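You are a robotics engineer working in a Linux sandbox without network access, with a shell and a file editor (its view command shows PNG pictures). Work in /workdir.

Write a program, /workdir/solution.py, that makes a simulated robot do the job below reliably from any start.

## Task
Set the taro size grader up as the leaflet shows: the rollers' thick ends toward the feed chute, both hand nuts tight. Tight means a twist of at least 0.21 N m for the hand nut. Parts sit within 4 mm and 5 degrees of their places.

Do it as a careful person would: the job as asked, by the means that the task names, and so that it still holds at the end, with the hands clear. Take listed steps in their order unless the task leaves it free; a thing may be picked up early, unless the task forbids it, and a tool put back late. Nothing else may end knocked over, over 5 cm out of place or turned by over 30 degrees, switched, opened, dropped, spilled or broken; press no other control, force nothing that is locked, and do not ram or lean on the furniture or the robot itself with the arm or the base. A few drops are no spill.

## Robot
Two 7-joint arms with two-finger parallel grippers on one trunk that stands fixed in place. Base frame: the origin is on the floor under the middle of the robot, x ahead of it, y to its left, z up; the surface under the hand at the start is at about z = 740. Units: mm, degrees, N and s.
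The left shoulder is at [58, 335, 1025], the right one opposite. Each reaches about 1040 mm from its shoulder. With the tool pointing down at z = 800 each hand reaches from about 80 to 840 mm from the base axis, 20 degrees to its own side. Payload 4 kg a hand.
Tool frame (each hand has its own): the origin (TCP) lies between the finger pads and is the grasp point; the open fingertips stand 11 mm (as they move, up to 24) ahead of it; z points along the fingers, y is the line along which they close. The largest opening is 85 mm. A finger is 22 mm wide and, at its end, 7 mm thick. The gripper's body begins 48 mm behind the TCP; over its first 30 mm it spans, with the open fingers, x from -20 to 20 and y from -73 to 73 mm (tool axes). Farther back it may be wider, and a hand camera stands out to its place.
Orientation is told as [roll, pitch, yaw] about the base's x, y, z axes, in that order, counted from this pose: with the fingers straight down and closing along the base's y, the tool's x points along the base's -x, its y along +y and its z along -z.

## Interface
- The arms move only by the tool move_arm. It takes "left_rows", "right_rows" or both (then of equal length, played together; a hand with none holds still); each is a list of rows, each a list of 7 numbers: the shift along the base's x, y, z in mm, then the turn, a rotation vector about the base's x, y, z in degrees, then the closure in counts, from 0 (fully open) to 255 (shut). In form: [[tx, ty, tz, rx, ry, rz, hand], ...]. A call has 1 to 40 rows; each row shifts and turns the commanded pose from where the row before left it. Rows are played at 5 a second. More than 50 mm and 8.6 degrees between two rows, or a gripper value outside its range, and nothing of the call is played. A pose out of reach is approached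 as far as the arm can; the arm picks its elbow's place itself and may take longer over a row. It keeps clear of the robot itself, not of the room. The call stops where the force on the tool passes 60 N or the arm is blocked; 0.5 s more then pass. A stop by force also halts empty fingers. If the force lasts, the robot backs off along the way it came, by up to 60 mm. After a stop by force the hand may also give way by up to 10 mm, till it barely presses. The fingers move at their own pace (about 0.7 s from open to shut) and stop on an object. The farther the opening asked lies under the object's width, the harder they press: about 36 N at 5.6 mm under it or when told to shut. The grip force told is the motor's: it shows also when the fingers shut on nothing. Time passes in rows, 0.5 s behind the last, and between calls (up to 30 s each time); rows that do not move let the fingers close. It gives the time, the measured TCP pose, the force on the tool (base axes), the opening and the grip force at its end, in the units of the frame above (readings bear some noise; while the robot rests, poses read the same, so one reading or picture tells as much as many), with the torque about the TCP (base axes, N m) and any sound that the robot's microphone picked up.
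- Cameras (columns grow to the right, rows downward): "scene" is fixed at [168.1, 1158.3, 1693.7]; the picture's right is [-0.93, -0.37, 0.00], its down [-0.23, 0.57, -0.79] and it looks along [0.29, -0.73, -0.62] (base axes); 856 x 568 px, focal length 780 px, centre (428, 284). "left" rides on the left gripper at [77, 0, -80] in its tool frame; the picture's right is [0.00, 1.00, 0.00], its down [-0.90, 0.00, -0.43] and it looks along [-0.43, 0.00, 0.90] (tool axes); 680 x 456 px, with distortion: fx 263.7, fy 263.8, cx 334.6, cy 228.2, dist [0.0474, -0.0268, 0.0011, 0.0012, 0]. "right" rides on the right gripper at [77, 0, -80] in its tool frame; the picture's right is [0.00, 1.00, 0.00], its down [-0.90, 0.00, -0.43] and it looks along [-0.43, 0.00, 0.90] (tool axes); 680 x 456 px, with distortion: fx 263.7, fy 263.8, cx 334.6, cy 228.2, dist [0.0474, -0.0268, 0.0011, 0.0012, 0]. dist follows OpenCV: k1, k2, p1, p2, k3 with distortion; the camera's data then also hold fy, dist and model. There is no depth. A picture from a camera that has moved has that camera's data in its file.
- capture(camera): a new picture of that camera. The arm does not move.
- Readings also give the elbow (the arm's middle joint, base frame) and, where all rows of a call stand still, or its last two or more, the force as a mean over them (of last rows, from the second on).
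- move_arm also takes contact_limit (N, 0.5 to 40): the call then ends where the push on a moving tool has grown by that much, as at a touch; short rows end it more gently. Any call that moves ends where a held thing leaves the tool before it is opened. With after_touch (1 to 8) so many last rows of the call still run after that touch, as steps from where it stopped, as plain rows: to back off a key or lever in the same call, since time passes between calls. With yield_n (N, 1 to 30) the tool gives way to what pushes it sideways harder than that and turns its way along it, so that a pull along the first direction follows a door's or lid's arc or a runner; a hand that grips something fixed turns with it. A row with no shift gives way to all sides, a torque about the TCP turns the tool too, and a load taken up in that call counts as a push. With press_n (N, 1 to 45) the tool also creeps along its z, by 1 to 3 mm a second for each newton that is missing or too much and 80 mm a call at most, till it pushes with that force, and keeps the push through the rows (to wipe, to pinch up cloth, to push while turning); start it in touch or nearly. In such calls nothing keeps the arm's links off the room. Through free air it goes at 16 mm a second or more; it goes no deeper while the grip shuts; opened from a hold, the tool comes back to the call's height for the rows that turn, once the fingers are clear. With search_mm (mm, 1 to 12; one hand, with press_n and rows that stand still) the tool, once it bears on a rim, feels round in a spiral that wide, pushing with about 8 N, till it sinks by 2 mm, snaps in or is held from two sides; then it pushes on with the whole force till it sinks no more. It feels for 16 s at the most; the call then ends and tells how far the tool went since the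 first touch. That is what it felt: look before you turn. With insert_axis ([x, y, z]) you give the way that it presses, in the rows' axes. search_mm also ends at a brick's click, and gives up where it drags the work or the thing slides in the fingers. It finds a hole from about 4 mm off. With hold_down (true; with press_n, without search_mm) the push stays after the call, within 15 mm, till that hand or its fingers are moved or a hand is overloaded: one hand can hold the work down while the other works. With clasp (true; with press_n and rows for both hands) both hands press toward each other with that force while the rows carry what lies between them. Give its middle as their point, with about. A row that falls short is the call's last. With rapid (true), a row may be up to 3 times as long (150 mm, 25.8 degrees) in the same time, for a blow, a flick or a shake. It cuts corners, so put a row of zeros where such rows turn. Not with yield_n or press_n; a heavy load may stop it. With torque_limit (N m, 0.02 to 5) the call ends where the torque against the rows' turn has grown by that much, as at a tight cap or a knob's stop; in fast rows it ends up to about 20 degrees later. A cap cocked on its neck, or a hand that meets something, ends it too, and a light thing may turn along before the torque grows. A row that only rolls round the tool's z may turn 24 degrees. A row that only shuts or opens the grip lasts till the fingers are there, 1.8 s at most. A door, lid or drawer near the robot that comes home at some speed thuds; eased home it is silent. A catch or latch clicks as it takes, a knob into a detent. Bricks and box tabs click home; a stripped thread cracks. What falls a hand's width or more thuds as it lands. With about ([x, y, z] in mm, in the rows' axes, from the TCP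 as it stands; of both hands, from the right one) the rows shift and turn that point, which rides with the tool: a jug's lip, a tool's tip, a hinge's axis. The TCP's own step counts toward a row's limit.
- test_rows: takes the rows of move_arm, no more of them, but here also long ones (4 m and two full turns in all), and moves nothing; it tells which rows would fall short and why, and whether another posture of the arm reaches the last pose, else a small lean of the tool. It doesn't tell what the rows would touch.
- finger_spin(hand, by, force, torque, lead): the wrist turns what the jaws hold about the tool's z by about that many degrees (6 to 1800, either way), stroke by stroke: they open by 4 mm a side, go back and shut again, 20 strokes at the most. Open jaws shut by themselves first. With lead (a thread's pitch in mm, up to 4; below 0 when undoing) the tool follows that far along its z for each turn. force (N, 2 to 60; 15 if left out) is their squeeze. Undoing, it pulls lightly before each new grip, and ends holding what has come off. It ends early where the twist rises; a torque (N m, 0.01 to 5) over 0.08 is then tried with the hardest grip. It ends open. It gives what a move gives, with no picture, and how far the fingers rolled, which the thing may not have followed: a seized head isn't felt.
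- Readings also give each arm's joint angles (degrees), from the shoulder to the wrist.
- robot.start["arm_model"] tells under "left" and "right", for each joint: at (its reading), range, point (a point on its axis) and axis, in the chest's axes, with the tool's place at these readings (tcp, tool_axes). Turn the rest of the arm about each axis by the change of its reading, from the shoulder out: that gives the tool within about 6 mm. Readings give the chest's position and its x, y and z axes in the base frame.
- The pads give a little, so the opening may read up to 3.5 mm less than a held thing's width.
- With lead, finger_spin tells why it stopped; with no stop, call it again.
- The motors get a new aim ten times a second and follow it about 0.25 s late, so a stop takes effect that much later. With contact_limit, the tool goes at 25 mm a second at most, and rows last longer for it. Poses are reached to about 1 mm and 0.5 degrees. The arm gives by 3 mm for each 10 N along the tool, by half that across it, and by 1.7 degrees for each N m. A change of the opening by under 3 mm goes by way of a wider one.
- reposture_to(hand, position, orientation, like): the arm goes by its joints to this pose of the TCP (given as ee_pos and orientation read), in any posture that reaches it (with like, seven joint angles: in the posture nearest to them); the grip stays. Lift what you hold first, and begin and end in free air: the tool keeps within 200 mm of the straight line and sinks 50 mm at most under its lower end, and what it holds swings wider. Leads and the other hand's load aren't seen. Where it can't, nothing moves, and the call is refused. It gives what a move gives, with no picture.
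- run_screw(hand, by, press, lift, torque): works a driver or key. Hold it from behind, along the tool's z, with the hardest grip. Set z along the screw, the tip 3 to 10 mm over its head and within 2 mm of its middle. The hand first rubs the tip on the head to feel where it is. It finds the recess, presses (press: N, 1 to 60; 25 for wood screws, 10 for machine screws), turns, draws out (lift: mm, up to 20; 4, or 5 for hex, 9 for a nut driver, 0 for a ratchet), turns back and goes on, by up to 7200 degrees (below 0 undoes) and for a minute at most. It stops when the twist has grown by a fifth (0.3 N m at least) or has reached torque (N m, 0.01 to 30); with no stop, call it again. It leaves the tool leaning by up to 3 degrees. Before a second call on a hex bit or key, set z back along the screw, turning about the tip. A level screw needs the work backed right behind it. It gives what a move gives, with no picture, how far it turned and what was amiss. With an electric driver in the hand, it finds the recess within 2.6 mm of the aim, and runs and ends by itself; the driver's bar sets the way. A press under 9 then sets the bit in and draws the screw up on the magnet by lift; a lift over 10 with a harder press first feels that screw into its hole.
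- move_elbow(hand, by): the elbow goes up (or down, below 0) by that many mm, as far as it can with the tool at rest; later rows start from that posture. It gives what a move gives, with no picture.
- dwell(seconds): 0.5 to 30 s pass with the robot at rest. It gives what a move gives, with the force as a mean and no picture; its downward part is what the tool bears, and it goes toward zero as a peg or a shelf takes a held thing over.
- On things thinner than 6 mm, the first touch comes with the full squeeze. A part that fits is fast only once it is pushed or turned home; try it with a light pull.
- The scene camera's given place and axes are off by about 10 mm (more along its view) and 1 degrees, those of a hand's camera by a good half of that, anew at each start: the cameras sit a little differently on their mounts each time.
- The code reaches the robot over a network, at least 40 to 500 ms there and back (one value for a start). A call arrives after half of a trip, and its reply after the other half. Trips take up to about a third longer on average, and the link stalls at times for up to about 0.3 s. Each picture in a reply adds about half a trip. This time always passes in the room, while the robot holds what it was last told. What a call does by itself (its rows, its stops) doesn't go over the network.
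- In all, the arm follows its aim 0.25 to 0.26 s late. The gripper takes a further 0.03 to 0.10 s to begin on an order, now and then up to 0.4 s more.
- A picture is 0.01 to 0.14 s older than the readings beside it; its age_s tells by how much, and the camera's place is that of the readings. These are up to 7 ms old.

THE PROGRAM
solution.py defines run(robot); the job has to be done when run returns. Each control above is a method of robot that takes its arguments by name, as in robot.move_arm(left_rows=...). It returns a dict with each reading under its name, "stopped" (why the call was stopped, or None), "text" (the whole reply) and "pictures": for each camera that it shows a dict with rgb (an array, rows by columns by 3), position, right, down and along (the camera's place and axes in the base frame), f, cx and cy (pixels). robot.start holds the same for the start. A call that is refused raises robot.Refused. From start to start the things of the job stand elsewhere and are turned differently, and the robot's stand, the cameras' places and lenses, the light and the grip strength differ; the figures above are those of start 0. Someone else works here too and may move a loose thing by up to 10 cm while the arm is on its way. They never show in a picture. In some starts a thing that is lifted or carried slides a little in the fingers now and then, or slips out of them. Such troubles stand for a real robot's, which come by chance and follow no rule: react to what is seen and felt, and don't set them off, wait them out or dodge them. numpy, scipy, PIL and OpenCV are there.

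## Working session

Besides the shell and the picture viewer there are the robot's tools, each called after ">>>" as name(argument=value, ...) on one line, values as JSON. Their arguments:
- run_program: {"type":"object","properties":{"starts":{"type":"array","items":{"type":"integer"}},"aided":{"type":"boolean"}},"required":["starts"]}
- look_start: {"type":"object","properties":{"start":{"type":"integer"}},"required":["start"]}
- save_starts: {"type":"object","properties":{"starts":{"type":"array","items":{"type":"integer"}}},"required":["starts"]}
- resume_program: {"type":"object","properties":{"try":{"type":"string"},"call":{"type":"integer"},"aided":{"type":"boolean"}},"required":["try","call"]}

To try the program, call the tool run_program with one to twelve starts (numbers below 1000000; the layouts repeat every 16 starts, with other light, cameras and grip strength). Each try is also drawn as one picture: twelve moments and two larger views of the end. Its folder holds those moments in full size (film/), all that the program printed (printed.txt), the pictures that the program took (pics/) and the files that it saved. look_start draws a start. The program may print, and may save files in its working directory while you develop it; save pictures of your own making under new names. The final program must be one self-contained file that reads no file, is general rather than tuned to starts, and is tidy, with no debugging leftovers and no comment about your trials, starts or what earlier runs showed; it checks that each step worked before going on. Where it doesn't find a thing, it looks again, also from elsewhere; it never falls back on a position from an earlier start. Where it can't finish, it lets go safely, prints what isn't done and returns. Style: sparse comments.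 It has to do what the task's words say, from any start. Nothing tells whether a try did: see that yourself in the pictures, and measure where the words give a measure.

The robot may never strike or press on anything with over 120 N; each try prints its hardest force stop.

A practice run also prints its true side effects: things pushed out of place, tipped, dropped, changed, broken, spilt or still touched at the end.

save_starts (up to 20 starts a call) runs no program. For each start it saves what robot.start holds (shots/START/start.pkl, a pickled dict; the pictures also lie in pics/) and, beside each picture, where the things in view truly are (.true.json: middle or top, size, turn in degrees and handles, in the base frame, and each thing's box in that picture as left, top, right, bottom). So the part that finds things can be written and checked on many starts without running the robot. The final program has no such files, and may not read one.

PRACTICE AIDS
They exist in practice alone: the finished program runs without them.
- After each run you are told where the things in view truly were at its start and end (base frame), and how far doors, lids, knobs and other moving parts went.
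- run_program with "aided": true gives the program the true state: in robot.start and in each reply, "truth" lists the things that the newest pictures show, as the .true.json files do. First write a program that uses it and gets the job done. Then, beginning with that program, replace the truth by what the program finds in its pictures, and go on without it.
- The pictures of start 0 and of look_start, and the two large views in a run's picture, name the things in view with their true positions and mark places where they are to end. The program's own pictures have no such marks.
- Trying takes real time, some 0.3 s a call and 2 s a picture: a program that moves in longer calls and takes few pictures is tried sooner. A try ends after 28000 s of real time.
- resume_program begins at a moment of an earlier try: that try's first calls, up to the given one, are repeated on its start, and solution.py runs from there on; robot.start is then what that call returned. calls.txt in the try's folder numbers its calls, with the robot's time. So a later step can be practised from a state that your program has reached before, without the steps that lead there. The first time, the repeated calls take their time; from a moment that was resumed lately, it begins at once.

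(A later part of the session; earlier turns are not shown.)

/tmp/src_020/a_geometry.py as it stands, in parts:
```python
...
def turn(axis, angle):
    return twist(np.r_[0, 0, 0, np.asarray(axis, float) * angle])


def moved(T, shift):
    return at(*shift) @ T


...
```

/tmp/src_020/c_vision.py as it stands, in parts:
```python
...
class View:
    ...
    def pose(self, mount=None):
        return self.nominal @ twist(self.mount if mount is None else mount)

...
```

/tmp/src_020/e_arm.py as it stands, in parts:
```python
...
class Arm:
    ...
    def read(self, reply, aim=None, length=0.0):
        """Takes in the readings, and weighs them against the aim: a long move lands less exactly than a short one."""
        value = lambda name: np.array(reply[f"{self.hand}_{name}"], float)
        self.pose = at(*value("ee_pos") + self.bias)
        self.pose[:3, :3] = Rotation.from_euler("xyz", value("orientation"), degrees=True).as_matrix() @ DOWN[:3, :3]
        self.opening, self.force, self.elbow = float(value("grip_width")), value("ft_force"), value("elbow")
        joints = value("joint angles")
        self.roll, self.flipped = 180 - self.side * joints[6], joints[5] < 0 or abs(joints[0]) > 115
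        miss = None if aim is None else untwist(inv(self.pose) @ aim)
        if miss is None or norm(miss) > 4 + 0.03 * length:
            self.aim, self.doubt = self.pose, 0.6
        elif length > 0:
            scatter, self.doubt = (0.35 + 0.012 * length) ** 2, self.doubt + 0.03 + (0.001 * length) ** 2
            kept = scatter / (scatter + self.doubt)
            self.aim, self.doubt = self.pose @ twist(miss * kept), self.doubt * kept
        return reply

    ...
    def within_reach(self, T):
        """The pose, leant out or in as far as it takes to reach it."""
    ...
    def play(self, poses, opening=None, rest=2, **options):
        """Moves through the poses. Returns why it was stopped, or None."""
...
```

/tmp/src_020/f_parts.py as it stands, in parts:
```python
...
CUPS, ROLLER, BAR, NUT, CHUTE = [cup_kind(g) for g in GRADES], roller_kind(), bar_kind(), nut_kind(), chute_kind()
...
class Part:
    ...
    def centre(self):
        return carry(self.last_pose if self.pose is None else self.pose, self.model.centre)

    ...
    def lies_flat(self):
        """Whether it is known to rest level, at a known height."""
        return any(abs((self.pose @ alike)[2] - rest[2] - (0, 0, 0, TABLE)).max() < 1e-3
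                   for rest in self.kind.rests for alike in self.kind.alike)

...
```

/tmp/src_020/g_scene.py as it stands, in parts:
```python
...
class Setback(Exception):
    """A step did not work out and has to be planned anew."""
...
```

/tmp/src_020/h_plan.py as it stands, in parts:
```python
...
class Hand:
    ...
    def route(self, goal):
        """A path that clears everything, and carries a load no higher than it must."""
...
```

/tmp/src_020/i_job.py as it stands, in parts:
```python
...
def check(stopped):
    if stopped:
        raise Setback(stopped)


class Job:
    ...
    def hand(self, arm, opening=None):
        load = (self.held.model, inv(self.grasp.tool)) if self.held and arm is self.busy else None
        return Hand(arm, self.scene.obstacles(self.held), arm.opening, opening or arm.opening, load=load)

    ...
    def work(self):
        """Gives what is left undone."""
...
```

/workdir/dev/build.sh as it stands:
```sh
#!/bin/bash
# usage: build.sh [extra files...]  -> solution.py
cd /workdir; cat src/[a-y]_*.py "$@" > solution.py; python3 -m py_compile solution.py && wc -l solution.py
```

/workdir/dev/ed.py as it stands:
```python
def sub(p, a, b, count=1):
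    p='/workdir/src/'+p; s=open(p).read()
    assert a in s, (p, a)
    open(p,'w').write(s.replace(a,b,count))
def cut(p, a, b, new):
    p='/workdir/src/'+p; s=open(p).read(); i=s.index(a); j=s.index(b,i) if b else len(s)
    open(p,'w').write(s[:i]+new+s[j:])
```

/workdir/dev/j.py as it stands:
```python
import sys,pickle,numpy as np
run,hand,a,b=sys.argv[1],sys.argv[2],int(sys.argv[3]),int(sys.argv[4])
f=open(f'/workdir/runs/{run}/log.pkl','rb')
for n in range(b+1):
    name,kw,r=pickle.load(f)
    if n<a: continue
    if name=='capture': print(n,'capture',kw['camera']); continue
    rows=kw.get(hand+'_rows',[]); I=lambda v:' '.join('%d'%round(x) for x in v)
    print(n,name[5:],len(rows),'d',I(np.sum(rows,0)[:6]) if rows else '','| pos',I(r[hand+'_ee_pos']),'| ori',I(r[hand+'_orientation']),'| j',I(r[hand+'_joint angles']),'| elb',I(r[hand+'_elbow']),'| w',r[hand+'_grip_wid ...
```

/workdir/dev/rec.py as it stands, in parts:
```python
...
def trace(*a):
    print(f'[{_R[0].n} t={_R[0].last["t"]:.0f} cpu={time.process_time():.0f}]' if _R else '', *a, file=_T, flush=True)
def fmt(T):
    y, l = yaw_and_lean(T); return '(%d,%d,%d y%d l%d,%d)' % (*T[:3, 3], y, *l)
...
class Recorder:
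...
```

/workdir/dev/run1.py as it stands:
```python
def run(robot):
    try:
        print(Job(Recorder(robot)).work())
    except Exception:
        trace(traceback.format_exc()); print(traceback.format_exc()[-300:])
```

View /tmp/a.png

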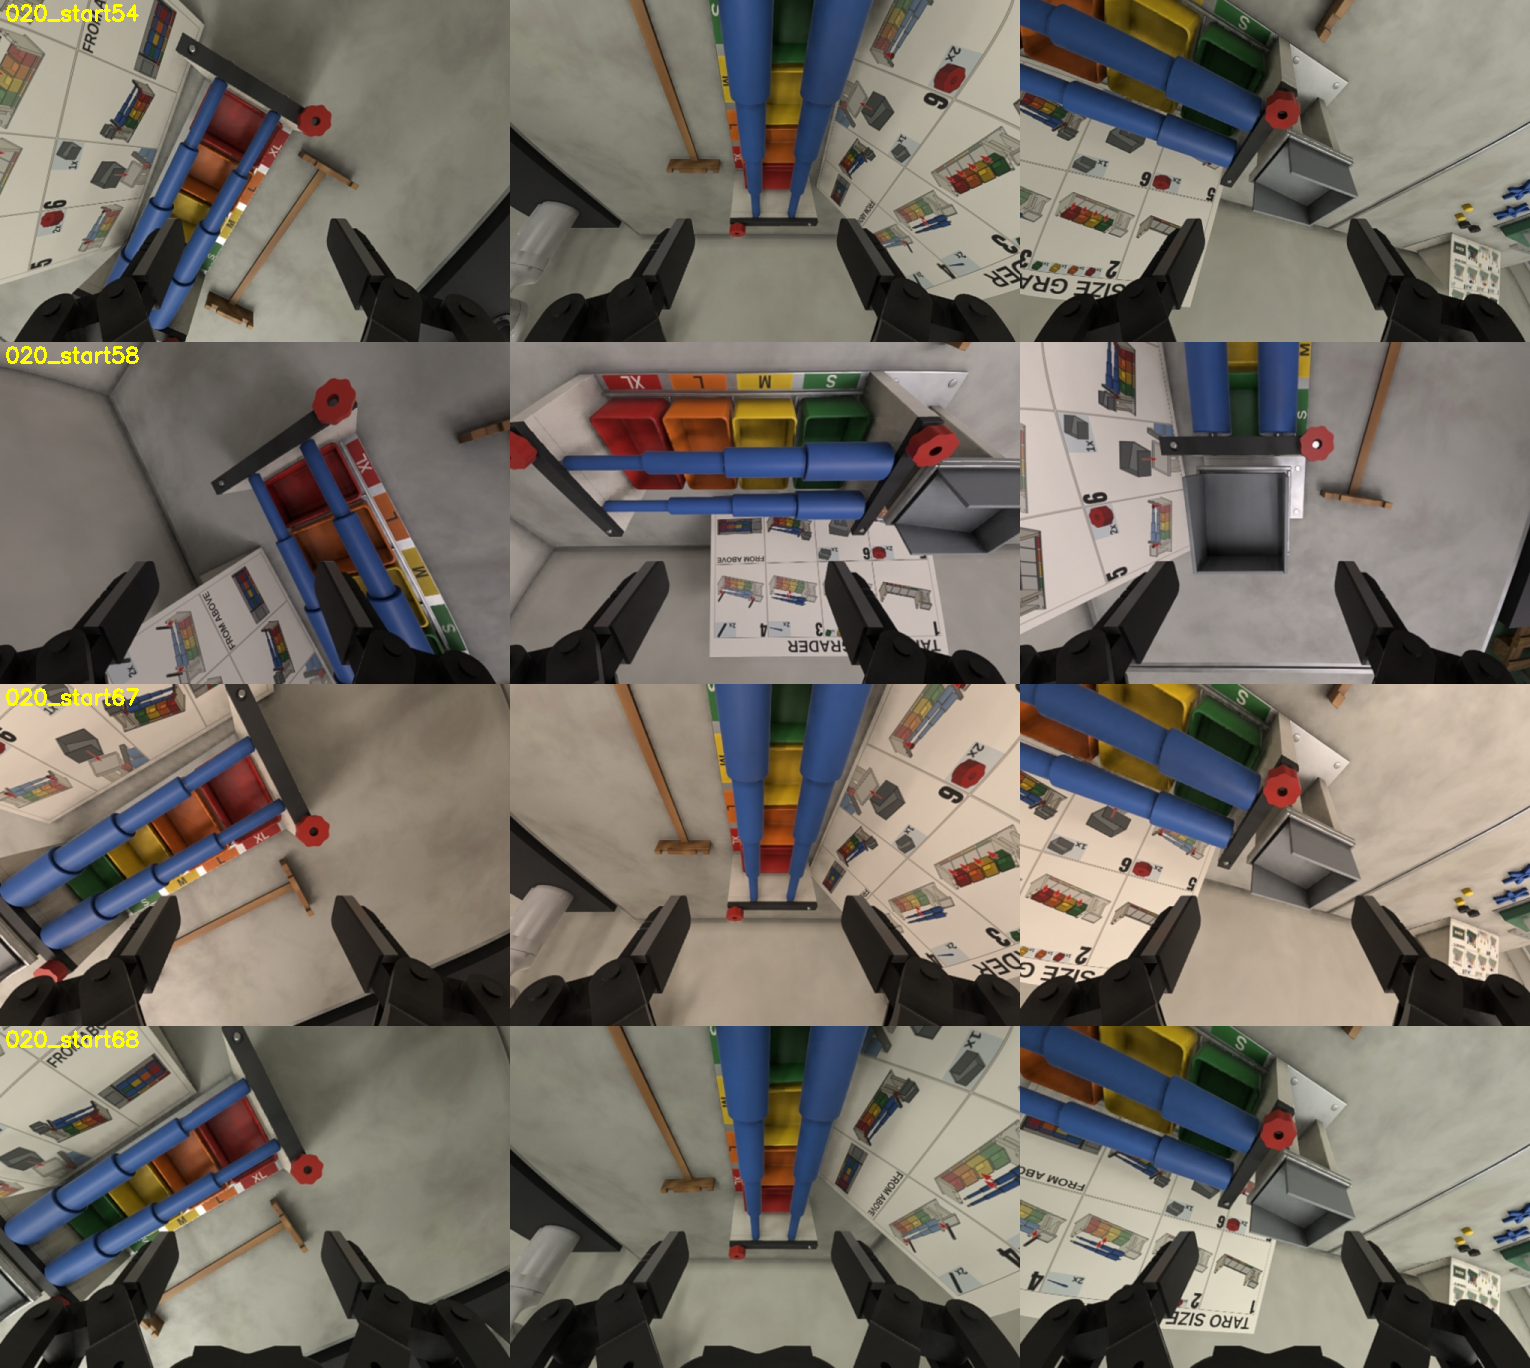

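```bash
cd /workdir; python3 dev/j.py 020_start51 left 0 48 | cut -c1-200; echo; python3 dev/j.py 020_start67 left 0 22 | cut -c1-200
```

```text
0  0 d  | pos 393 239 1109 | ori 0 0 0 | j 134 -39 70 92 37 101 120 | elb 245 509 1358 | w 85.2 
1 arm 0 d  | pos 393 239 1109 | ori 0 0 0 | j 134 -39 70 92 37 101 120 | elb 245 509 1358 | w 85.2 
2 elbow 0 d  | pos 393 239 1109 | ori 0 0 0 | j 134 -39 70 92 37 101 119 | elb 245 509 1358 | w 85.2 
3 arm 0 d  | pos 393 239 1109 | ori 0 0 0 | j 134 -39 70 92 37 101 120 | elb 245 509 1358 | w 85.2 
4 arm 0 d  | pos 393 239 1109 | ori 0 0 0 | j 134 -39 70 92 37 101 119 | elb 245 509 1358 | w 85.2 
5 arm 0 d  | pos 393 239 1109 | ori 0 0 0 | j 134 -39 70 92 37 101 119 | elb 245 509 1358 | w 85.2 
6 arm 3 d 0 0 0 0 0 0 | pos 393 239 1109 | ori 0 0 0 | j 134 -39 70 92 37 101 119 | elb 245 509 1358 | w 85.2 
7 elbow 0 d  | pos 393 239 1109 | ori 0 0 0 | j 129 -9 107 92 8 86 157 | elb 107 364 1437 | w 85.2 
8 arm 16 d -29 107 -73 0 0 120 | pos 363 347 1036 | ori 0 0 120 | j 107 2 116 109 -2 72 69 | elb 69 305 1446 | w 85.2 
9 arm 10 d -14 53 -37 0 0 60 | pos 349 399 999 | ori 0 0 180 | j 97 -1 112 115 2 64 15 | elb 75 330 1443 | w 85.2 
10 arm 4 d 50 -50 40 0 -10 0 | pos 398 350 1040 | ori 0 10 -180 | j 104 8 120 112 -11 63 19 | elb 58 262 1442 | w 85.2 
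11 elbow 0 d  | pos 398 350 1040 | ori 0 10 -180 | j 104 8 120 112 -11 63 19 | elb 58 262 1442 | w 85.2 
12 capture left
13 arm 9 d 281 -20 19 0 -15 0 | pos 679 329 1060 | ori 0 25 -180 | j 147 -33 126 78 36 59 -24 | elb 258 440 1379 | w 85.2 
14 elbow 0 d  | pos 679 329 1060 | ori 0 25 -180 | j 174 -25 174 77 2 53 0 | elb 240 332 1401 | w 85.2 
15 capture left
16 arm 9 d -140 -270 20 0 0 0 | pos 541 57 1081 | ori 0 25 -180 | j 176 -29 115 84 49 72 -66 | elb 260 331 1393 | w 85.2 
17 elbow 0 d  | pos 541 57 1081 | ori 0 25 -180 | j 176 -29 115 84 49 72 -65 | elb 260 331 1393 | w 85.2 
18 capture left
19 arm 15 d 105 -76 -115 -28 13 85 | pos 567 40 1051 | ori 9 20 -156 | j 175 -48 95 79 69 88 -96 | elb 368 345 1309 | w 85.2 
20 capture scene
21 arm 0 d  | pos 566 40 1052 | ori 9 20 -156 | j 176 -48 95 79 69 88 -95 | elb 367 340 1311 | w 85.2 
22 arm 0 d  | pos 566 40 1052 | ori 9 20 -156 | j 176 -48 95 79 69 88 -95 | elb 368 342 1315 | w 85.2 
23 arm 3 d 0 0 0 0 0 0 | pos 566 40 1052 | ori 9 20 -156 | j 176 -48 95 79 69 88 -95 | elb 368 342 1315 | w 85.2 
24 elbow 0 d  | pos 566 40 1052 | ori 9 20 -156 | j 176 -48 95 79 69 88 -95 | elb 368 342 1315 | w 85.2 
25 arm 12 d -217 359 -52 4 22 -22 | pos 349 400 999 | ori 0 0 -180 | j 110 -59 59 115 48 101 -58 | elb 190 666 1248 | w 85.2 
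26 elbow 0 d  | pos 349 400 999 | ori 0 0 -180 | j 82 -8 90 116 9 65 4 | elb 62 381 1441 | w 85.2 
27 arm 4 d 50 -50 40 0 -10 0 | pos 397 349 1040 | ori 0 10 -180 | j 71 -10 67 112 11 62 -8 | elb 46 397 1442 | w 85.2 
28 elbow 0 d  | pos 397 349 1040 | ori 0 10 -180 | j 34 -4 36 112 2 62 2 | elb 47 349 1444 | w 85.2 
29 capture left
30 arm 8 d 232 -70 20 0 -15 0 | pos 630 281 1060 | ori 0 25 -180 | j 29 21 33 87 -14 51 6 | elb 194 260 1419 | w 85.2 
31 capture left
32 arm 9 d -140 -270 20 0 0 0 | pos 492 10 1078 | ori 0 25 -180 | j 68 19 31 85 7 59 -43 | elb 116 201 1422 | w 85.2 
33 capture left
34 arm 15 d 155 -26 -115 -28 13 85 | pos 646 -16 965 | ori 12 0 -91 | j 48 51 40 50 -26 75 -108 | elb 286 91 1290 | w 85.2 
35 elbow 0 d  | pos 646 -16 965 | ori 12 0 -91 | j 42 49 24 50 -13 73 -114 | elb 300 119 1300 | w 85.2 
36 capture left
37 arm 15 d 1 160 0 13 7 -89 | pos 647 144 964 | ori 0 5 180 | j 19 42 2 60 0 73 -17 | elb 328 241 1338 | w 85.2 
38 capture left
39 arm 15 d 1 80 0 10 -3 -89 | pos 648 224 963 | ori -8 0 90 | j 1 39 -19 69 15 66 70 | elb 319 333 1354 | w 85.2 
40 capture left
41 arm 15 d 1 130 0 -6 8 90 | pos 650 354 963 | ori 0 0 179 | j -2 42 2 60 -2 78 4 | elb 342 343 1339 | w 85.2 
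42 capture left
43 arm 11 d -269 -294 65 0 -10 1 | pos 380 60 1029 | ori 0 10 -180 | j 40 12 -6 98 9 64 -50 | elb 128 282 1436 | w 85.2 
44 capture left
45 arm 10 d -29 340 -30 0 10 0 | pos 348 398 998 | ori 0 0 180 | j 5 1 19 115 0 64 14 | elb 70 335 1444 | w 85.2 
46 arm 0 d  | pos 348 397 998 | ori 0 0 180 | j 5 1 19 115 0 64 14 | elb 70 335 1444 | w 85.2 
47 capture right
48 arm 0 d  | pos 348 397 998 | ori 0 0 180 | j 5 1 19 115 0 64 14 | elb 70 335 1444 | w 85.2 

0  0 d  | pos 467 278 1103 | ori 0 0 0 | j -37 27 -71 79 25 91 148 | elb 201 449 1404 | w 85.2 
1 arm 0 d  | pos 467 278 1103 | ori 0 0 0 | j -37 27 -71 79 25 91 148 | elb 201 449 1404 | w 85.2 
2 elbow 0 d  | pos 467 278 1102 | ori 0 0 0 | j -37 27 -71 79 25 91 148 | elb 201 449 1404 | w 85.2 
3 arm 0 d  | pos 467 278 1102 | ori 0 0 0 | j -37 27 -71 79 25 91 148 | elb 201 449 1404 | w 85.2 
4 arm 0 d  | pos 467 278 1102 | ori 0 0 0 | j -37 27 -71 79 25 91 148 | elb 201 449 1404 | w 85.2 
5 arm 0 d  | pos 467 278 1102 | ori 0 0 0 | j -37 27 -71 79 25 91 148 | elb 201 449 1404 | w 85.2 
6 arm 3 d 0 0 0 0 0 0 | pos 467 278 1102 | ori 0 0 0 | j -37 27 -71 79 25 91 148 | elb 201 449 1404 | w 85.2 
7 elbow 0 d  | pos 467 278 1103 | ori 0 0 0 | j -22 17 -41 80 11 87 162 | elb 170 382 1430 | w 85.2 
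8 elbow 0 d  | pos 467 278 1102 | ori 0 0 0 | j -6 14 -18 80 4 86 168 | elb 161 348 1431 | w 85.2 
9 arm 16 d -74 78 -66 0 0 115 | pos 391 357 1037 | ori 0 0 115 | j -7 5 -2 103 0 72 70 | elb 92 339 1445 | w 85.2 
10 arm 11 d -42 44 -37 0 0 65 | pos 350 400 1001 | ori 0 0 180 | j -10 2 4 114 0 65 14 | elb 70 339 1446 | w 85.2 
11 arm 4 d 50 -50 40 0 -10 0 | pos 400 351 1039 | ori 0 10 180 | j -5 -1 0 110 -1 61 5 | elb 51 336 1446 | w 85.2 
12 capture left
13 arm 9 d 280 -20 20 0 -15 0 | pos 679 330 1059 | ori 0 25 180 | j -1 25 -1 77 0 53 0 | elb 240 336 1403 | w 85.2 
14 capture left
15 arm 9 d -140 -270 20 0 0 0 | pos 537 60 1080 | ori 0 25 180 | j 37 18 -1 84 18 59 -45 | elb 167 253 1424 | w 85.2 
16 capture left
17 arm 15 d 105 -80 -115 -29 13 85 | pos 645 -20 966 | ori 12 0 -90 | j 39 49 15 48 -5 74 -120 | elb 310 132 1297 | w 85.2 
18 capture left
19 arm 15 d 0 160 0 13 7 -89 | pos 646 140 967 | ori 0 5 -180 | j 16 42 -6 59 6 74 -22 | elb 332 258 1336 | w 85.2 
20 capture left
21 arm 15 d 0 80 0 10 -3 -89 | pos 644 220 966 | ori -8 0 90 | j -2 39 -26 69 21 68 66 | elb 324 344 1353 | w 85.2 
22 elbow 0 d  | pos 644 220 966 | ori -8 0 90 | j 3 38 -17 70 13 66 70 | elb 315 324 1358 | w 85.2 
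```

```bash
cd /workdir; cat > dev/jstat.py <<'E'
import pickle,glob,numpy as np
for run in sorted(glob.glob('/workdir/runs/019_*')+glob.glob('/workdir/runs/020_*')):
    try: f=open(run+'/log.pkl','rb')
    except: continue
    J={'left':[],'right':[]}
    while True:
        try: name,kw,r=pickle.load(f)
        except Exception: break
        if name=='capture': continue
        for h in J: J[h].append(r[h+'_joint angles'])
    o=[]
    for h in J:
        j=np.array(J[h]); low=j[j[:,1]<8]
        o.append('%s start %s j1@low %d..%d j2min %d'%(h,j[0,:3].round(),low[:,0].min(),low[:,0].max(),j[:,1].min()))
    print(run[-11:],' | '.join(o))
E
python3 dev/jstat.py; ls shots | wc -l; python3 - <<'E'
import pickle,glob
for p in sorted(glob.glob('/workdir/shots/*/start.pkl')):
    s=pickle.load(open(p,'rb')); print(p.split('/')[-2],[round(x) for x in s['left_joint angles']],[round(x) for x in s['right_joint angles']])
E
```

```text
019_start48 left start [-10.  20. -48.] j1@low -8..9 j2min -1 | right start [-10.  30. -46.] j1@low -5..18 j2min -2
019_start49 left start [-14.   8. -37.] j1@low -24..11 j2min -1 | right start [ 10.  20. -29.] j1@low -10..0 j2min -1
019_start50 left start [-46.  31. -83.] j1@low -24..17 j2min -1 | right start [  3.  18. -33.] j1@low -15..7 j2min -1
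019_start51 left start [134. -39.  70.] j1@low -7..175 j2min -59 | right start [ -8.  20. -45.] j1@low -13..2 j2min -1
019_start52 left start [  4.   5. -13.] j1@low -9..4 j2min -1 | right start [-16.  18. -52.] j1@low 0..28 j2min -1
019_start53 left start [  4.   7. -16.] j1@low -11..10 j2min -1 | right start [ -0.  16. -34.] j1@low -16..52 j2min -1
019_start54 left start [ -6.  20. -46.] j1@low 6..14 j2min -2 | right start [-23.  17. -59.] j1@low -10..0 j2min -1
019_start59 left start [ -2.  11. -28.] j1@low -15..11 j2min -1 | right start [-32.  30. -69.] j1@low -14..28 j2min -1
019_start60 left start [ 10.  19. -27.] j1@low -9..5 j2min -1 | right start [-14.  16. -50.] j1@low -20..0 j2min -1
019_start61 left start [  4.  17. -30.] j1@low -13..4 j2min -1 | right start [  2.  17. -33.] j1@low -15..0 j2min -1
019_start62 left start [  2.   7. -18.] j1@low -11..1 j2min -1 | right start [ -2.  20. -41.] j1@low -8..3 j2min -1
019_start63 left start [  8.  16. -24.] j1@low -8..12 j2min -1 | right start [-45.  34. -87.] j1@low -24..12 j2min -1
020_start51 left start [134. -39.  70.] j1@low -13..175 j2min -59 | right start [ -8.  20. -45.] j1@low -14..3 j2min -1
020_start54 left start [ -6.  20. -46.] j1@low -9..14 j2min -1 | right start [-23.  17. -59.] j1@low -9..8 j2min -9
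020_start55 left start [35. 11. -5.] j1@low -12..18 j2min -2 | right start [-41.  21. -82.] j1@low -30..11 j2min 0
020_start56 left start [ -6.  22. -30.] j1@low -13..9 j2min -1 | right start [ -3.  15. -36.] j1@low -19..13 j2min -1
020_start57 left start [-15.  25. -46.] j1@low -5..14 j2min -1 | right start [-16.  18. -54.] j1@low -7..7 j2min -1
020_start58 left start [-20.  21. -62.] j1@low -11..10 j2min -1 | right start [ -2.  18. -39.] j1@low -15..11 j2min -1
020_start64 left start [-21.  31. -61.] j1@low -12..7 j2min -1 | right start [ -4.  18. -41.] j1@low -8..6 j2min -1
020_start65 left start [-21.  19. -62.] j1@low -17..23 j2min -1 | right start [ 16.  21. -24.] j1@low -5..14 j2min -1
020_start67 left start [-37.  27. -71.] j1@low -9..11 j2min -1 | right start [-14.  15. -47.] j1@low -12..0 j2min -1
020_start68 left start [-20.  30. -57.] j1@low -10..10 j2min -1 | right start [-25.  18. -63.] j1@low -16..22 j2min -1
020_start69 left start [-12.  18. -30.] j1@low -16..19 j2min -3 | right start [ -2.  15. -35.] j1@low -18..10 j2min -1
17
0 [-22, 23, -47, 86, 17, 79, 154] [-7, 19, -45, 86, 14, 81, 142]
10 [-1, 14, -33, 76, 7, 93, 150] [-13, 26, -44, 78, 18, 83, 150]
11 [6, 15, -25, 79, 6, 87, 149] [-36, 25, -84, 85, 25, 92, 134]
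13 [-25, 22, -69, 81, 21, 90, 137] [24, 6, -12, 80, 1, 94, 144]
14 [-13, 10, -38, 84, 6, 88, 155] [-6, 19, -45, 80, 13, 86, 142]
15 [6, 20, -32, 76, 11, 87, 142] [-30, 28, -66, 81, 26, 87, 146]
17 [0, 9, -23, 81, 4, 91, 157] [14, 21, -24, 74, 8, 86, 142]
2 [-58, 17, -91, 85, 17, 95, 148] [11, 19, -27, 70, 9, 93, 144]
28 [-6, 17, -44, 76, 12, 92, 144] [-32, 21, -73, 88, 20, 86, 139]
3 [0, 12, -29, 75, 6, 94, 152] [8, 21, -32, 81, 11, 81, 141]
33 [-53, 5, -3, 88, 0, 87, -130] [5, 17, -31, 72, 9, 93, 146]
4 [-28, 22, -50, 87, 17, 79, 156] [-9, 13, -40, 78, 8, 92, 150]
5 [-9, 20, -48, 85, 15, 82, 141] [-26, 28, -59, 84, 24, 82, 146]
6 [5, 19, -34, 73, 10, 91, 144] [-30, 21, -72, 85, 20, 88, 139]
7 [0, 15, -31, 85, 8, 82, 149] [-24, 19, -61, 89, 17, 82, 141]
8 [-9, 18, -24, 87, 7, 77, 164] [17, 23, -23, 76, 9, 83, 141]
9 [-11, 18, -50, 74, 14, 94, 143] [7, 18, -30, 71, 9, 93, 144]
```

```bash
cd /workdir; cat > /tmp/e.py <<'E'
exec(open('/workdir/dev/ed.py').read())
sub('e_arm.py','''        self.roll, self.flipped = 180 - self.side * joints[6], joints[5] < 0 or abs(joints[0]) > 115
''','''        self.roll = 180 - self.side * joints[6]
        self.flipped = joints[5] < 0 or joints[1] < 8 and abs(joints[0]) > 70
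''')
E
python3 /tmp/e.py
cat > dev/dropnut.py <<'E'
class TestJob(Job):
    """Practice only: lets the nuts fall, tilted and from some height, to try the recovery."""
    def __init__(s, robot):
        super().__init__(robot); s.count = {}; s.dice = np.random.default_rng(int(abs(robot.start['left_ee_pos'][0]) * 10))
    def travel(s, arm, goal, opening=None):
        part = s.held
        if part and part.kind is NUT and arm is s.busy and id(part) not in s.count:
            s.count[id(part)] = 1
            poses = s.hand(arm).route(goal); k = int(s.dice.integers(1, max(2, len(poses) - 2)))
            check(arm.travel(poses[:k], None, 45))
            arm.play([arm.within_reach(moved(arm.aim, Z * s.dice.uniform(20, 70)) @ turn(Y, s.dice.choice([-1, 1]) * 28))])
            arm.play([], opening=s.grasp.width + 25, rest=2); arm.play([], opening=0, rest=3)
            trace('DROP', part.kind.name, k, len(poses), fmt(arm.pose))
            s.robot.capture(camera='scene')
            trace('   truth', [(t['centre'], t['yaw'], t['tilt']) for t in s.robot.last.get('truth', []) if 'nut' in t['name']])
            raise Setback('let fall')
        return super().travel(arm, goal, opening)
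    def look_round(s, part):
        super().look_round(part)
        trace('FOUND', part.kind.name, None if part.pose is None else (part.centre(), part.pose[2, :3], part.lies_flat()))
def run(robot):
    try:
        print(TestJob(Recorder(robot)).work())
    except Exception:
        trace(traceback.format_exc()); print(traceback.format_exc()[-300:])
E
dev/build.sh dev/rec.py dev/dropnut.py
```

```text
2123 solution.py
```

>>> run_program(starts=[51,54,55,56,57,65], aided=true)

```text
start 51: the program ran to its end; ended at 1854 s after 637 calls; force stops 0; side effects: none; picture: runs/021_start51/film.png
truly, at the start (base frame, mm): green grade cup middle [625.0, -270.0, 768.0], turned -115.0 degrees; yellow grade cup middle [460.0, -391.0, 768.0], turned -119.0 degrees; orange grade cup middle [768.0, -429.0, 768.0], turned 49.0 degrees; red grade cup middle [419.0, -207.0, 768.0], turned -9.0 degrees; stepped roller middle [477.0, 67.0, 770.0], turned -91.0 degrees; keeper bar middle [513.0, 339.0, 745.0], turned 79.0 degrees; stepped roller middle [549.0, 66.0, 770.0], turned -91.0 degrees; keeper bar middle [565.0, 454.0, 745.0], turned 132.0 degrees; feed chute middle [717.0, 415.0, 766.0], turned -143.0 degrees; hand nut middle [383.0, 173.0, 749.0], turned 172.0 degrees; hand nut middle [876.0, 247.0, 749.0], turned 77.0 degrees; roller rest middle [512.0, 66.0, 756.0], turned -91.0 degrees
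truly, at the end (base frame, mm): green grade cup middle [694.0, 152.0, 774.0], turned -89.0 degrees; yellow grade cup middle [695.0, 68.0, 774.0], turned -90.0 degrees; orange grade cup middle [695.0, -17.0, 774.0], turned 90.0 degrees; red grade cup middle [694.0, -102.0, 774.0], turned -90.0 degrees; stepped roller middle [728.0, 24.0, 858.0], turned -90.0 degrees; keeper bar middle [695.0, 205.0, 870.0], turned 90.0 degrees; stepped roller middle [659.0, 24.0, 858.0], turned -90.0 degrees; keeper bar middle [693.0, -154.0, 870.0], turned -90.0 degrees; feed chute middle [693.0, 273.0, 903.0], turned -90.0 degrees; hand nut middle [624.0, -154.0, 884.0], turned -94.0 degrees; hand nut middle [624.0, 204.0, 884.0], turned -97.0 degrees; roller rest middle [512.0, 66.0, 756.0], turned -91.0 degrees
setback: the arm fell short
setback: things are not where they were
setback: let fall
setback: let fall
setback: no grasp reaches it
[]

start 54: the program ran to its end; ended at 1482 s after 526 calls; force stops 0; side effects: none; picture: runs/021_start54/film.png
truly, at the start (base frame, mm): green grade cup middle [751.0, -283.0, 768.0], turned -90.0 degrees; yellow grade cup middle [460.0, -404.0, 768.0], turned 134.0 degrees; orange grade cup middle [754.0, -448.0, 768.0], turned -55.0 degrees; red grade cup middle [569.0, -219.0, 768.0], turned -97.0 degrees; stepped roller middle [490.0, 62.0, 770.0], turned -91.0 degrees; keeper bar middle [565.0, 389.0, 745.0], turned -106.0 degrees; stepped roller middle [562.0, 61.0, 770.0], turned -91.0 degrees; keeper bar middle [572.0, 518.0, 745.0], turned 118.0 degrees; feed chute middle [743.0, 383.0, 766.0], turned -44.0 degrees; hand nut middle [414.0, 335.0, 749.0], turned 127.0 degrees; hand nut middle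 [390.0, -39.0, 749.0], turned -100.0 degrees; roller rest middle [525.0, 62.0, 756.0], turned -91.0 degrees
truly, at the end (base frame, mm): green grade cup middle [695.0, 153.0, 774.0], turned -90.0 degrees; yellow grade cup middle [695.0, 68.0, 774.0], turned -90.0 degrees; orange grade cup middle [694.0, -18.0, 774.0], turned -90.0 degrees; stepped roller middle [729.0, 24.0, 858.0], turned -90.0 degrees; keeper bar middle [695.0, -154.0, 870.0], turned 90.0 degrees; stepped roller middle [659.0, 24.0, 858.0], turned -90.0 degrees; keeper bar middle [693.0, 203.0, 870.0], turned 90.0 degrees; feed chute middle [743.0, 383.0, 766.0], turned -44.0 degrees; hand nut middle [624.0, 204.0, 884.0], turned -153.0 degrees; hand nut middle [750.0, -458.0, 755.0], turned 128.0 degrees
setback: stopped in row 9 (right hand): the held thing left the tool
setback: stopped in row 11 (left hand): the force on the tool changed by as much as was asked
setback: let fall
setback: let fall
setback: no grasp reaches it
setback: no grasp reaches it
setback: no grasp reaches it
setback: no grasp reaches it
['hand nut', 'feed chute']

start 55: the program ran to its end; ended at 1973 s after 589 calls; force stops 0; side effects: none; picture: runs/021_start55/film.png
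truly, at the start (base frame, mm): green grade cup middle [724.0, -387.0, 768.0], turned -110.0 degrees; yellow grade cup middle [438.0, -528.0, 768.0], turned 17.0 degrees; orange grade cup middle [676.0, -530.0, 768.0], turned 171.0 degrees; red grade cup middle [475.0, -353.0, 768.0], turned -78.0 degrees; stepped roller middle [465.0, -41.0, 770.0], turned -94.0 degrees; keeper bar middle [355.0, 265.0, 745.0], turned 6.0 degrees; stepped roller middle [537.0, -45.0, 770.0], turned -94.0 degrees; keeper bar middle [534.0, 259.0, 745.0], turned -128.0 degrees; feed chute middle [615.0, 434.0, 766.0], turned 122.0 degrees; hand nut middle [667.0, 260.0, 749.0], turned -171.0 degrees; hand nut middle [332.0, 42.0, 749.0], turned 170.0 degrees; roller rest middle [500.0, -43.0, 756.0], turned -94.0 degrees
truly, at the end (base frame, mm): green grade cup middle [694.0, 54.0, 774.0], turned -90.0 degrees; yellow grade cup middle [694.0, -32.0, 774.0], turned 90.0 degrees; orange grade cup middle [694.0, -118.0, 774.0], turned -90.0 degrees; red grade cup middle [694.0, -202.0, 774.0], turned -90.0 degrees; stepped roller middle [729.0, -76.0, 858.0], turned -90.0 degrees; keeper bar middle [695.0, -253.0, 870.0], turned -90.0 degrees; stepped roller middle [660.0, -76.0, 858.0], turned -90.0 degrees; keeper bar middle [695.0, 104.0, 870.0], turned -90.0 degrees; feed chute middle [694.0, 173.0, 903.0], turned -90.0 degrees; hand nut middle [624.0, 104.0, 884.0], turned -97.0 degrees; hand nut middle [624.0, -254.0, 884.0], turned 11.0 degrees
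setback: let fall
setback: let fall
[]

start 56: the program ran to its end; ended at 1663 s after 556 calls; force stops 0; side effects: none; picture: runs/021_start56/film.png
truly, at the start (base frame, mm): green grade cup middle [732.0, -238.0, 768.0], turned -112.0 degrees; yellow grade cup middle [555.0, -426.0, 768.0], turned 168.0 degrees; orange grade cup middle [720.0, -393.0, 768.0], turned 33.0 degrees; red grade cup middle [464.0, -260.0, 768.0], turned -103.0 degrees; stepped roller middle [483.0, 50.0, 770.0], turned -92.0 degrees; keeper bar middle [346.0, 205.0, 745.0], turned -131.0 degrees; stepped roller middle [555.0, 48.0, 770.0], turned -92.0 degrees; keeper bar middle [431.0, 369.0, 745.0], turned -118.0 degrees; feed chute middle [704.0, 390.0, 766.0], turned 86.0 degrees; hand nut middle [396.0, 103.0, 749.0], turned 97.0 degrees; hand nut middle [487.0, 486.0, 749.0], turned -86.0 degrees; roller rest middle [518.0, 49.0, 756.0], turned -92.0 degrees
truly, at the end (base frame, mm): green grade cup middle [694.0, 153.0, 774.0], turned -90.0 degrees; yellow grade cup middle [695.0, 68.0, 774.0], turned -90.0 degrees; orange grade cup middle [694.0, -18.0, 774.0], turned 90.0 degrees; red grade cup middle [694.0, -102.0, 774.0], turned -90.0 degrees; stepped roller middle [660.0, 24.0, 858.0], turned -90.0 degrees; keeper bar middle [695.0, -153.0, 870.0], turned 90.0 degrees; stepped roller middle [729.0, 24.0, 858.0], turned -90.0 degrees; keeper bar middle [694.0, 204.0, 870.0], turned -90.0 degrees; feed chute middle [694.0, 274.0, 903.0], turned -89.0 degrees; hand nut middle [624.0, -154.0, 884.0], turned 89.0 degrees; hand nut middle [624.0, 204.0, 884.0], turned 126.0 degrees
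setback: it has left the fingers
setback: let fall
setback: stopped in row 2 (right hand): the held thing left the tool
[]

start 57: the program ran to its end; ended at 1520 s after 508 calls; force stops 0; side effects: none; picture: runs/021_start57/film.png
truly, at the start (base frame, mm): green grade cup middle [694.0, -226.0, 768.0], turned -74.0 degrees; yellow grade cup middle [464.0, -377.0, 768.0], turned -64.0 degrees; orange grade cup middle [658.0, -398.0, 768.0], turned -62.0 degrees; red grade cup middle [476.0, -214.0, 768.0], turned 116.0 degrees; stepped roller middle [486.0, 69.0, 770.0], turned -90.0 degrees; keeper bar middle [590.0, 393.0, 745.0], turned -55.0 degrees; stepped roller middle [558.0, 68.0, 770.0], turned -90.0 degrees; keeper bar middle [425.0, 371.0, 745.0], turned -24.0 degrees; feed chute middle [785.0, 468.0, 766.0], turned 55.0 degrees; hand nut middle [541.0, 561.0, 749.0], turned 95.0 degrees; hand nut middle [420.0, 10.0, 749.0], turned 168.0 degrees; roller rest middle [521.0, 69.0, 756.0], turned -90.0 degrees
truly, at the end (base frame, mm): green grade cup middle [694.0, 152.0, 774.0], turned -90.0 degrees; yellow grade cup middle [694.0, 68.0, 774.0], turned 90.0 degrees; orange grade cup middle [694.0, -17.0, 774.0], turned 90.0 degrees; red grade cup middle [693.0, -103.0, 774.0], turned 90.0 degrees; stepped roller middle [659.0, 24.0, 858.0], turned -90.0 degrees; keeper bar middle [694.0, 204.0, 870.0], turned -90.0 degrees; stepped roller middle [729.0, 24.0, 858.0], turned -90.0 degrees; keeper bar middle [694.0, -153.0, 870.0], turned 90.0 degrees; feed chute middle [694.0, 273.0, 903.0], turned -90.0 degrees; hand nut middle [624.0, 204.0, 884.0], turned 167.0 degrees; hand nut middle [624.0, -154.0, 884.0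], turned 151.0 degrees; roller rest middle [522.0, 69.0, 756.0], turned -90.0 degrees
setback: let fall
setback: let fall
[]

start 65: the program ran to its end; ended at 1989 s after 560 calls; force stops 0; side effects: none; picture: runs/021_start65/film.png
truly, at the start (base frame, mm): green grade cup middle [696.0, -229.0, 768.0], turned -94.0 degrees; yellow grade cup middle [527.0, -379.0, 768.0], turned 2.0 degrees; orange grade cup middle [704.0, -372.0, 768.0], turned -152.0 degrees; red grade cup middle [465.0, -238.0, 768.0], turned 87.0 degrees; stepped roller middle [477.0, 26.0, 770.0], turned -94.0 degrees; keeper bar middle [520.0, 343.0, 745.0], turned 113.0 degrees; stepped roller middle [549.0, 21.0, 770.0], turned -94.0 degrees; keeper bar middle [689.0, 549.0, 745.0], turned -6.0 degrees; feed chute middle [479.0, 475.0, 766.0], turned 24.0 degrees; hand nut middle [773.0, 366.0, 749.0], turned -63.0 degrees; hand nut middle [873.0, 377.0, 749.0], turned -27.0 degrees; roller rest middle [512.0, 24.0, 756.0], turned -94.0 degrees
truly, at the end (base frame, mm): green grade cup middle [694.0, 154.0, 774.0], turned -90.0 degrees; yellow grade cup middle [695.0, 67.0, 774.0], turned 90.0 degrees; orange grade cup middle [695.0, -18.0, 774.0], turned -90.0 degrees; red grade cup middle [694.0, -102.0, 774.0], turned 89.0 degrees; stepped roller middle [659.0, 24.0, 858.0], turned -90.0 degrees; keeper bar middle [694.0, 204.0, 870.0], turned 90.0 degrees; stepped roller middle [729.0, 24.0, 858.0], turned -90.0 degrees; keeper bar middle [694.0, -153.0, 870.0], turned -90.0 degrees; feed chute middle [694.0, 274.0, 903.0], turned -90.0 degrees; hand nut middle [624.0, 204.0, 884.0], turned -19.0 degrees; hand nut middle [624.0, -154.0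, 884.0], turned -18.0 degrees
setback: let fall
setback: let fall
[]
```

```bash
cd /workdir; dev/build.sh dev/rec.py dev/run1.py; for s in 51 54 55 56 57 65; do echo "== $s"; grep -E "PLAN hand|SETBACK|DROP|FOUND|truth|reposture" runs/021_start$s/trace.txt | sed -E 's/\[([0-9]+) t=[0-9]+ cpu=[0-9]+\]/\1/' | cut -c1-170; done; python3 dev/j.py 021_start51 left 7 22 | cut -c1-200
```

```text
2103 solution.py
== 51
21 SETBACK the arm fell short
309 PLAN hand nut left seat (382,173,768 y102 l0,0) -> (623,204,903 y-179 l0,0) 47
311 SETBACK things are not where they were
318 FOUND hand nut (array([411.69, 122.36, 749.5 ]), array([-0., -0.,  1.]), True)
318 PLAN hand nut right seat (411,122,768 y-79 l0,0) -> (623,-153,903 y-179 l0,0) 47
335 DROP hand nut 8 17 (517,-14,893 y-129 l21,-17)
336    truth [([588.0, -68.0, 749.0], -13.0, 180), ([876.0, 247.0, 749.0], 77.0, 0)]
336 SETBACK let fall
350 FOUND hand nut (array([ 620.99, -113.63,  749.91]), array([-0.99,  0.11, -0.08]), False)
350 PLAN hand nut left stage (869,252,769 y138 l-19,-22) -> (556,308,769 y-120 l25,-14) 47
365 DROP hand nut 5 19 (786,269,952 y164 l-1,-8)
366    truth [([588.0, -68.0, 749.0], -13.0, 180), ([950.0, 287.0, 755.0], 143.0, 90)]
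366 SETBACK let fall
379 FOUND hand nut (array([949.82, 287.46, 754.49]), array([-0.04, -1.  , -0.02]), False)
379 PLAN hand nut left stage (938,295,767 y-37 l-27,-38) -> (560,359,774 y179 l0,0) 29
406 FOUND hand nut (array([558.65, 358.54, 754.21]), array([-1.  ,  0.  ,  0.01]), False)
406 PLAN hand nut left stage (558,377,765 y89 l-44,0) -> (554,359,768 y-59 l-38,-22) 47
428 PLAN hand nut left seat (562,350,768 y119 l0,0) -> (623,204,903 y-179 l0,0) 47
468 SETBACK no grasp reaches it
478 FOUND hand nut (array([587.78, -66.47, 749.5 ]), array([-0.,  0., -1.]), True)
478 PLAN hand nut right stage (576,-58,765 y145 l-25,-37) -> (493,-215,769 y119 l38,22) 41
522 FOUND hand nut (array([ 486.84, -203.83,  753.53]), array([-1., -0.,  0.]), False)
522 PLAN hand nut right stage (475,-184,767 y-59 l-38,-22) -> (525,-161,772 y90 l-45,0) 43
553 PLAN hand nut right seat (525,-173,768 y-105 l0,0) -> (623,-153,903 y-59 l0,0) 47
== 54
59 SETBACK stopped in row 9 (right hand): the held thing left the tool; the commanded pose is now the measured one
74 FOUND red cup (array([ 578.86, -201.92,  768.  ]), array([ 0., -0.,  1.]), True)
306 SETBACK stopped in row 11 (left hand): the force on the tool changed by as much as was asked; the commanded pose now lies on the row's line, as far along as the tool 
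317 FOUND keeper bar (array([503.77, 422.03, 745.  ]), array([ 0., -0.,  1.]), True)
390 PLAN hand nut left seat (415,334,768 y132 l0,0) -> (624,203,903 y-179 l0,0) 47
403 DROP hand nut 5 17 (422,269,891 y156 l-10,-22)
404    truth [([431.0, 266.0, 749.0], 143.0, 0), ([390.0, -39.0, 749.0], -100.0, 0)]
404 SETBACK let fall
414 FOUND hand nut (array([432.35, 265.86, 749.5 ]), array([0., 0., 1.]), True)
414 PLAN hand nut left seat (432,265,768 y117 l0,0) -> (624,203,903 y-149 l0,0) 47
457 PLAN hand nut right seat (391,-39,768 y117 l0,0) -> (624,-154,903 y-179 l0,0) 47
480 DROP hand nut 11 19 (509,-129,877 y165 l-6,-27)
481    truth [([624.0, 204.0, 884.0], -153.0, 0), ([750.0, -458.0, 755.0], 128.0, 90)]
481 SETBACK let fall
493 FOUND hand nut (array([622.67, -81.11, 742.53]), array([-0.05, -0.99, -0.13]), False)
493 SETBACK no grasp reaches it
501 FOUND hand nut (array([ 623.41, -121.32,  741.71]), array([-0.98,  0.02, -0.19]), False)
501 SETBACK no grasp reaches it
513 FOUND hand nut (array([ 624.68, -118.2 ,  735.66]), array([-0.97,  0.02, -0.23]), False)
513 SETBACK no grasp reaches it
523 FOUND hand nut (array([ 623.68, -121.09,  740.6 ]), array([ 0.09,  0.98, -0.18]), False)
523 SETBACK no grasp reaches it
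== 55
320 PLAN hand nut right seat (331,42,768 y-64 l0,0) -> (623,-253,903 y-179 l0,0) 47
336 DROP hand nut 12 20 (531,-160,885 y-143 l-16,22)
337    truth [([667.0, 260.0, 749.0], -171.0, 0), ([356.0, -237.0, 755.0], 44.0, 90)]
337 SETBACK let fall
347 FOUND hand nut (array([ 355.73, -237.86,  752.88]), array([-1.  ,  0.07, -0.01]), False)
347 PLAN hand nut right stage (354,-234,770 y-46 l-3,2) -> (496,-290,773 y120 l0,0) 41
383 FOUND hand nut (array([ 495.07, -289.43,  753.28]), array([-1.  , -0.  ,  0.01]), False)
383 PLAN hand nut right stage (506,-309,767 y120 l38,22) -> (566,-326,772 y-59 l38,22) 43
409 PLAN hand nut right seat (559,-314,768 y165 l0,0) -> (623,-253,903 y150 l0,0) 47
449 PLAN hand nut left stage (666,263,769 y-92 l-14,0) -> (631,283,769 y-120 l-12,7) 47
470 DROP hand nut 2 6 (658,269,885 y-99 l-42,7)
471    truth [([647.0, 255.0, 749.0], -175.0, 0), ([624.0, -254.0, 884.0], 11.0, 0)]
471 SETBACK let fall
482 FOUND hand nut (array([646.36, 254.33, 749.5 ]), array([ 0., -0.,  1.]), True)
482 PLAN hand nut left stage (646,258,769 y-86 l-14,0) -> (558,206,769 y60 l12,-7) 47
508 PLAN hand nut left seat (560,209,768 y-135 l0,0) -> (623,104,903 y-179 l0,0) 47
== 56
301 PLAN hand nut left seat (487,487,768 y-64 l0,0) -> (624,204,903 y-179 l0,0) 47
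313 SETBACK it has left the fingers
324 FOUND hand nut (array([472.5 , 482.05, 749.5 ]), array([ 0., -0.,  1.]), True)
324 PLAN hand nut left seat (472,482,768 y-59 l0,0) -> (624,204,903 y-149 l0,0) 47
344 DROP hand nut 2 16 (485,457,908 y-67 l-25,-10)
345    truth [([396.0, 103.0, 749.0], 97.0, 0), ([507.0, 345.0, 749.0], -3.0, 0)]
345 SETBACK let fall
356 FOUND hand nut (array([507.27, 345.22, 749.5 ]), array([ 0., -0.,  1.]), True)
356 PLAN hand nut left seat (507,345,768 y117 l0,0) -> (624,204,903 y-89 l0,0) 47
383 PLAN hand nut right seat (396,103,768 y-62 l0,0) -> (624,-153,903 y-179 l0,0) 47
398 SETBACK stopped in row 2 (right hand): the held thing left the tool; the commanded pose is now the measured one
412 FOUND hand nut (array([516.25,  15.46, 759.42]), array([-1.  ,  0.08, -0.  ]), False)
412 PLAN hand nut left stage (518,17,777 y-113 l1,4) -> (444,-41,773 y30 l0,0) 41
442 FOUND hand nut (array([448.56, -39.7 , 754.21]), array([-1., -0.,  0.]), False)
442 PLAN hand nut left stage (428,-51,767 y30 l22,-38) -> (466,-63,772 y29 l-22,38) 43
467 PLAN hand nut right seat (453,-69,768 y-135 l0,0) -> (624,-153,903 y150 l0,0) 47
== 57
303 PLAN hand nut left seat (539,562,768 y-94 l0,0) -> (623,204,903 y-179 l0,0) 47
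317 DROP hand nut 9 28 (482,441,898 y-122 l23,-15)
318    truth [([559.0, 456.0, 749.0], -103.0, 0), ([420.0, 10.0, 749.0], 168.0, 0)]
318 SETBACK let fall
328 FOUND hand nut (array([558.17, 457.35, 749.5 ]), array([ 0., -0.,  1.]), True)
328 PLAN hand nut left seat (558,457,768 y-86 l0,0) -> (623,204,903 y-149 l0,0) 47
364 PLAN hand nut right seat (418,10,768 y-86 l0,0) -> (623,-153,903 y-179 l0,0) 47
379 DROP hand nut 6 17 (498,-51,896 y-122 l23,-15)
380    truth [([624.0, 204.0, 884.0], 167.0, 0), ([477.0, 118.0, 755.0], 129.0, 90)]
380 SETBACK let fall
392 FOUND hand nut (array([476.07, 119.39, 753.77]), array([-0.03,  1.  , -0.01]), False)
392 PLAN hand nut left stage (458,104,766 y38 l29,-34) -> (461,-23,772 y60 l-38,22) 43
419 PLAN hand nut right seat (454,-36,768 y149 l0,0) -> (623,-153,903 y-119 l0,0) 47
== 65
289 PLAN hand nut left stage (770,368,769 y-62 l-13,-6) -> (560,283,769 y-90 l-14,0) 47
305 DROP hand nut 2 16 (770,369,949 y-61 l11,-5)
306    truth [([802.0, 604.0, 749.0], -95.0, 180), ([873.0, 377.0, 749.0], -27.0, 0)]
306 SETBACK let fall
318 FOUND hand nut (array([801.32, 604.33, 749.5 ]), array([ 0.,  0., -1.]), True)
318 PLAN hand nut left stage (795,591,765 y-116 l40,-20) -> (521,274,769 y59 l38,-22) 41
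348 FOUND hand nut (array([529.41, 287.44, 755.14]), array([-1.,  0.,  0.]), False)
348 PLAN hand nut left stage (538,303,765 y-120 l-38,22) -> (560,325,768 y90 l-45,0) 47
369 PLAN hand nut left seat (560,314,768 y-120 l0,0) -> (623,203,903 y-179 l0,0) 47
397 PLAN hand nut left stage (864,376,769 y177 l-1,-29) -> (448,31,769 y-149 l15,-25) 47
412 DROP hand nut 9 33 (708,322,981 y-177 l0,-1)
413    truth [([624.0, 204.0, 884.0], -19.0, 0), ([791.0, 486.0, 749.0], 87.0, 180)]
413 SETBACK let fall
423 FOUND hand nut (array([791.1 , 485.26, 749.5 ]), array([ 0.,  0., -1.]), True)
423 PLAN hand nut left stage (781,495,765 y132 l-33,-30) -> (458,145,769 y-120 l-38,22) 41
452 FOUND hand nut (array([447.27, 135.28, 754.74]), array([-1.,  0.,  0.]), False)
452 PLAN hand nut left stage (437,119,765 y57 l37,-24) -> (429,-64,768 y29 l-22,38) 47
476 PLAN hand nut right seat (420,-69,768 y-90 l0,0) -> (623,-154,903 y-179 l0,0) 47
7 elbow 0 d  | pos 393 239 1109 | ori 0 0 0 | j 129 -8 106 92 8 86 158 | elb 107 363 1437 | w 85.2 
8 arm 16 d -29 107 -73 0 0 120 | pos 364 347 1036 | ori 0 0 120 | j 107 2 115 109 -2 72 69 | elb 70 309 1440 | w 85.2 
9 arm 10 d -14 53 -36 0 0 60 | pos 349 399 998 | ori 0 0 180 | j 97 -2 112 115 2 64 15 | elb 76 335 1447 | w 85.2 
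10 ture_to 0 d  | pos 350 400 1000 | ori 0 0 180 | j 90 -2 105 115 2 64 14 | elb 73 337 1446 | w 85.2 
11 arm 4 d 50 -51 40 0 -10 0 | pos 399 350 1041 | ori 0 10 -180 | j 98 11 116 112 -15 64 24 | elb 62 243 1437 | w 85.2 
12 elbow 0 d  | pos 399 350 1041 | ori 0 10 -180 | j 110 7 124 112 -9 63 18 | elb 57 270 1439 | w 85.2 
13 elbow 0 d  | pos 399 350 1041 | ori 0 10 -180 | j 110 7 124 112 -9 63 18 | elb 57 273 1444 | w 85.2 
14 capture left
15 arm 9 d 280 -20 19 0 -15 0 | pos 679 329 1060 | ori 0 25 -180 | j 149 -32 131 77 32 58 -20 | elb 253 426 1384 | w 85.2 
16 elbow 0 d  | pos 679 329 1061 | ori 0 25 180 | j 162 -27 156 77 14 54 -8 | elb 247 372 1404 | w 85.2 
17 capture left
18 arm 9 d -140 -270 20 0 0 0 | pos 542 58 1080 | ori 0 25 180 | j 175 -29 116 84 49 72 -65 | elb 262 330 1395 | w 85.2 
19 elbow 0 d  | pos 542 58 1080 | ori 0 25 180 | j 175 -29 116 84 49 72 -65 | elb 262 330 1395 | w 85.2 
20 capture left
21 arm 15 d 105 -76 -115 -28 13 85 | pos 570 40 1049 | ori 9 20 -154 | j 176 -53 88 78 74 93 -99 | elb 390 346 1284 | w 85.2 
22 capture scene
```

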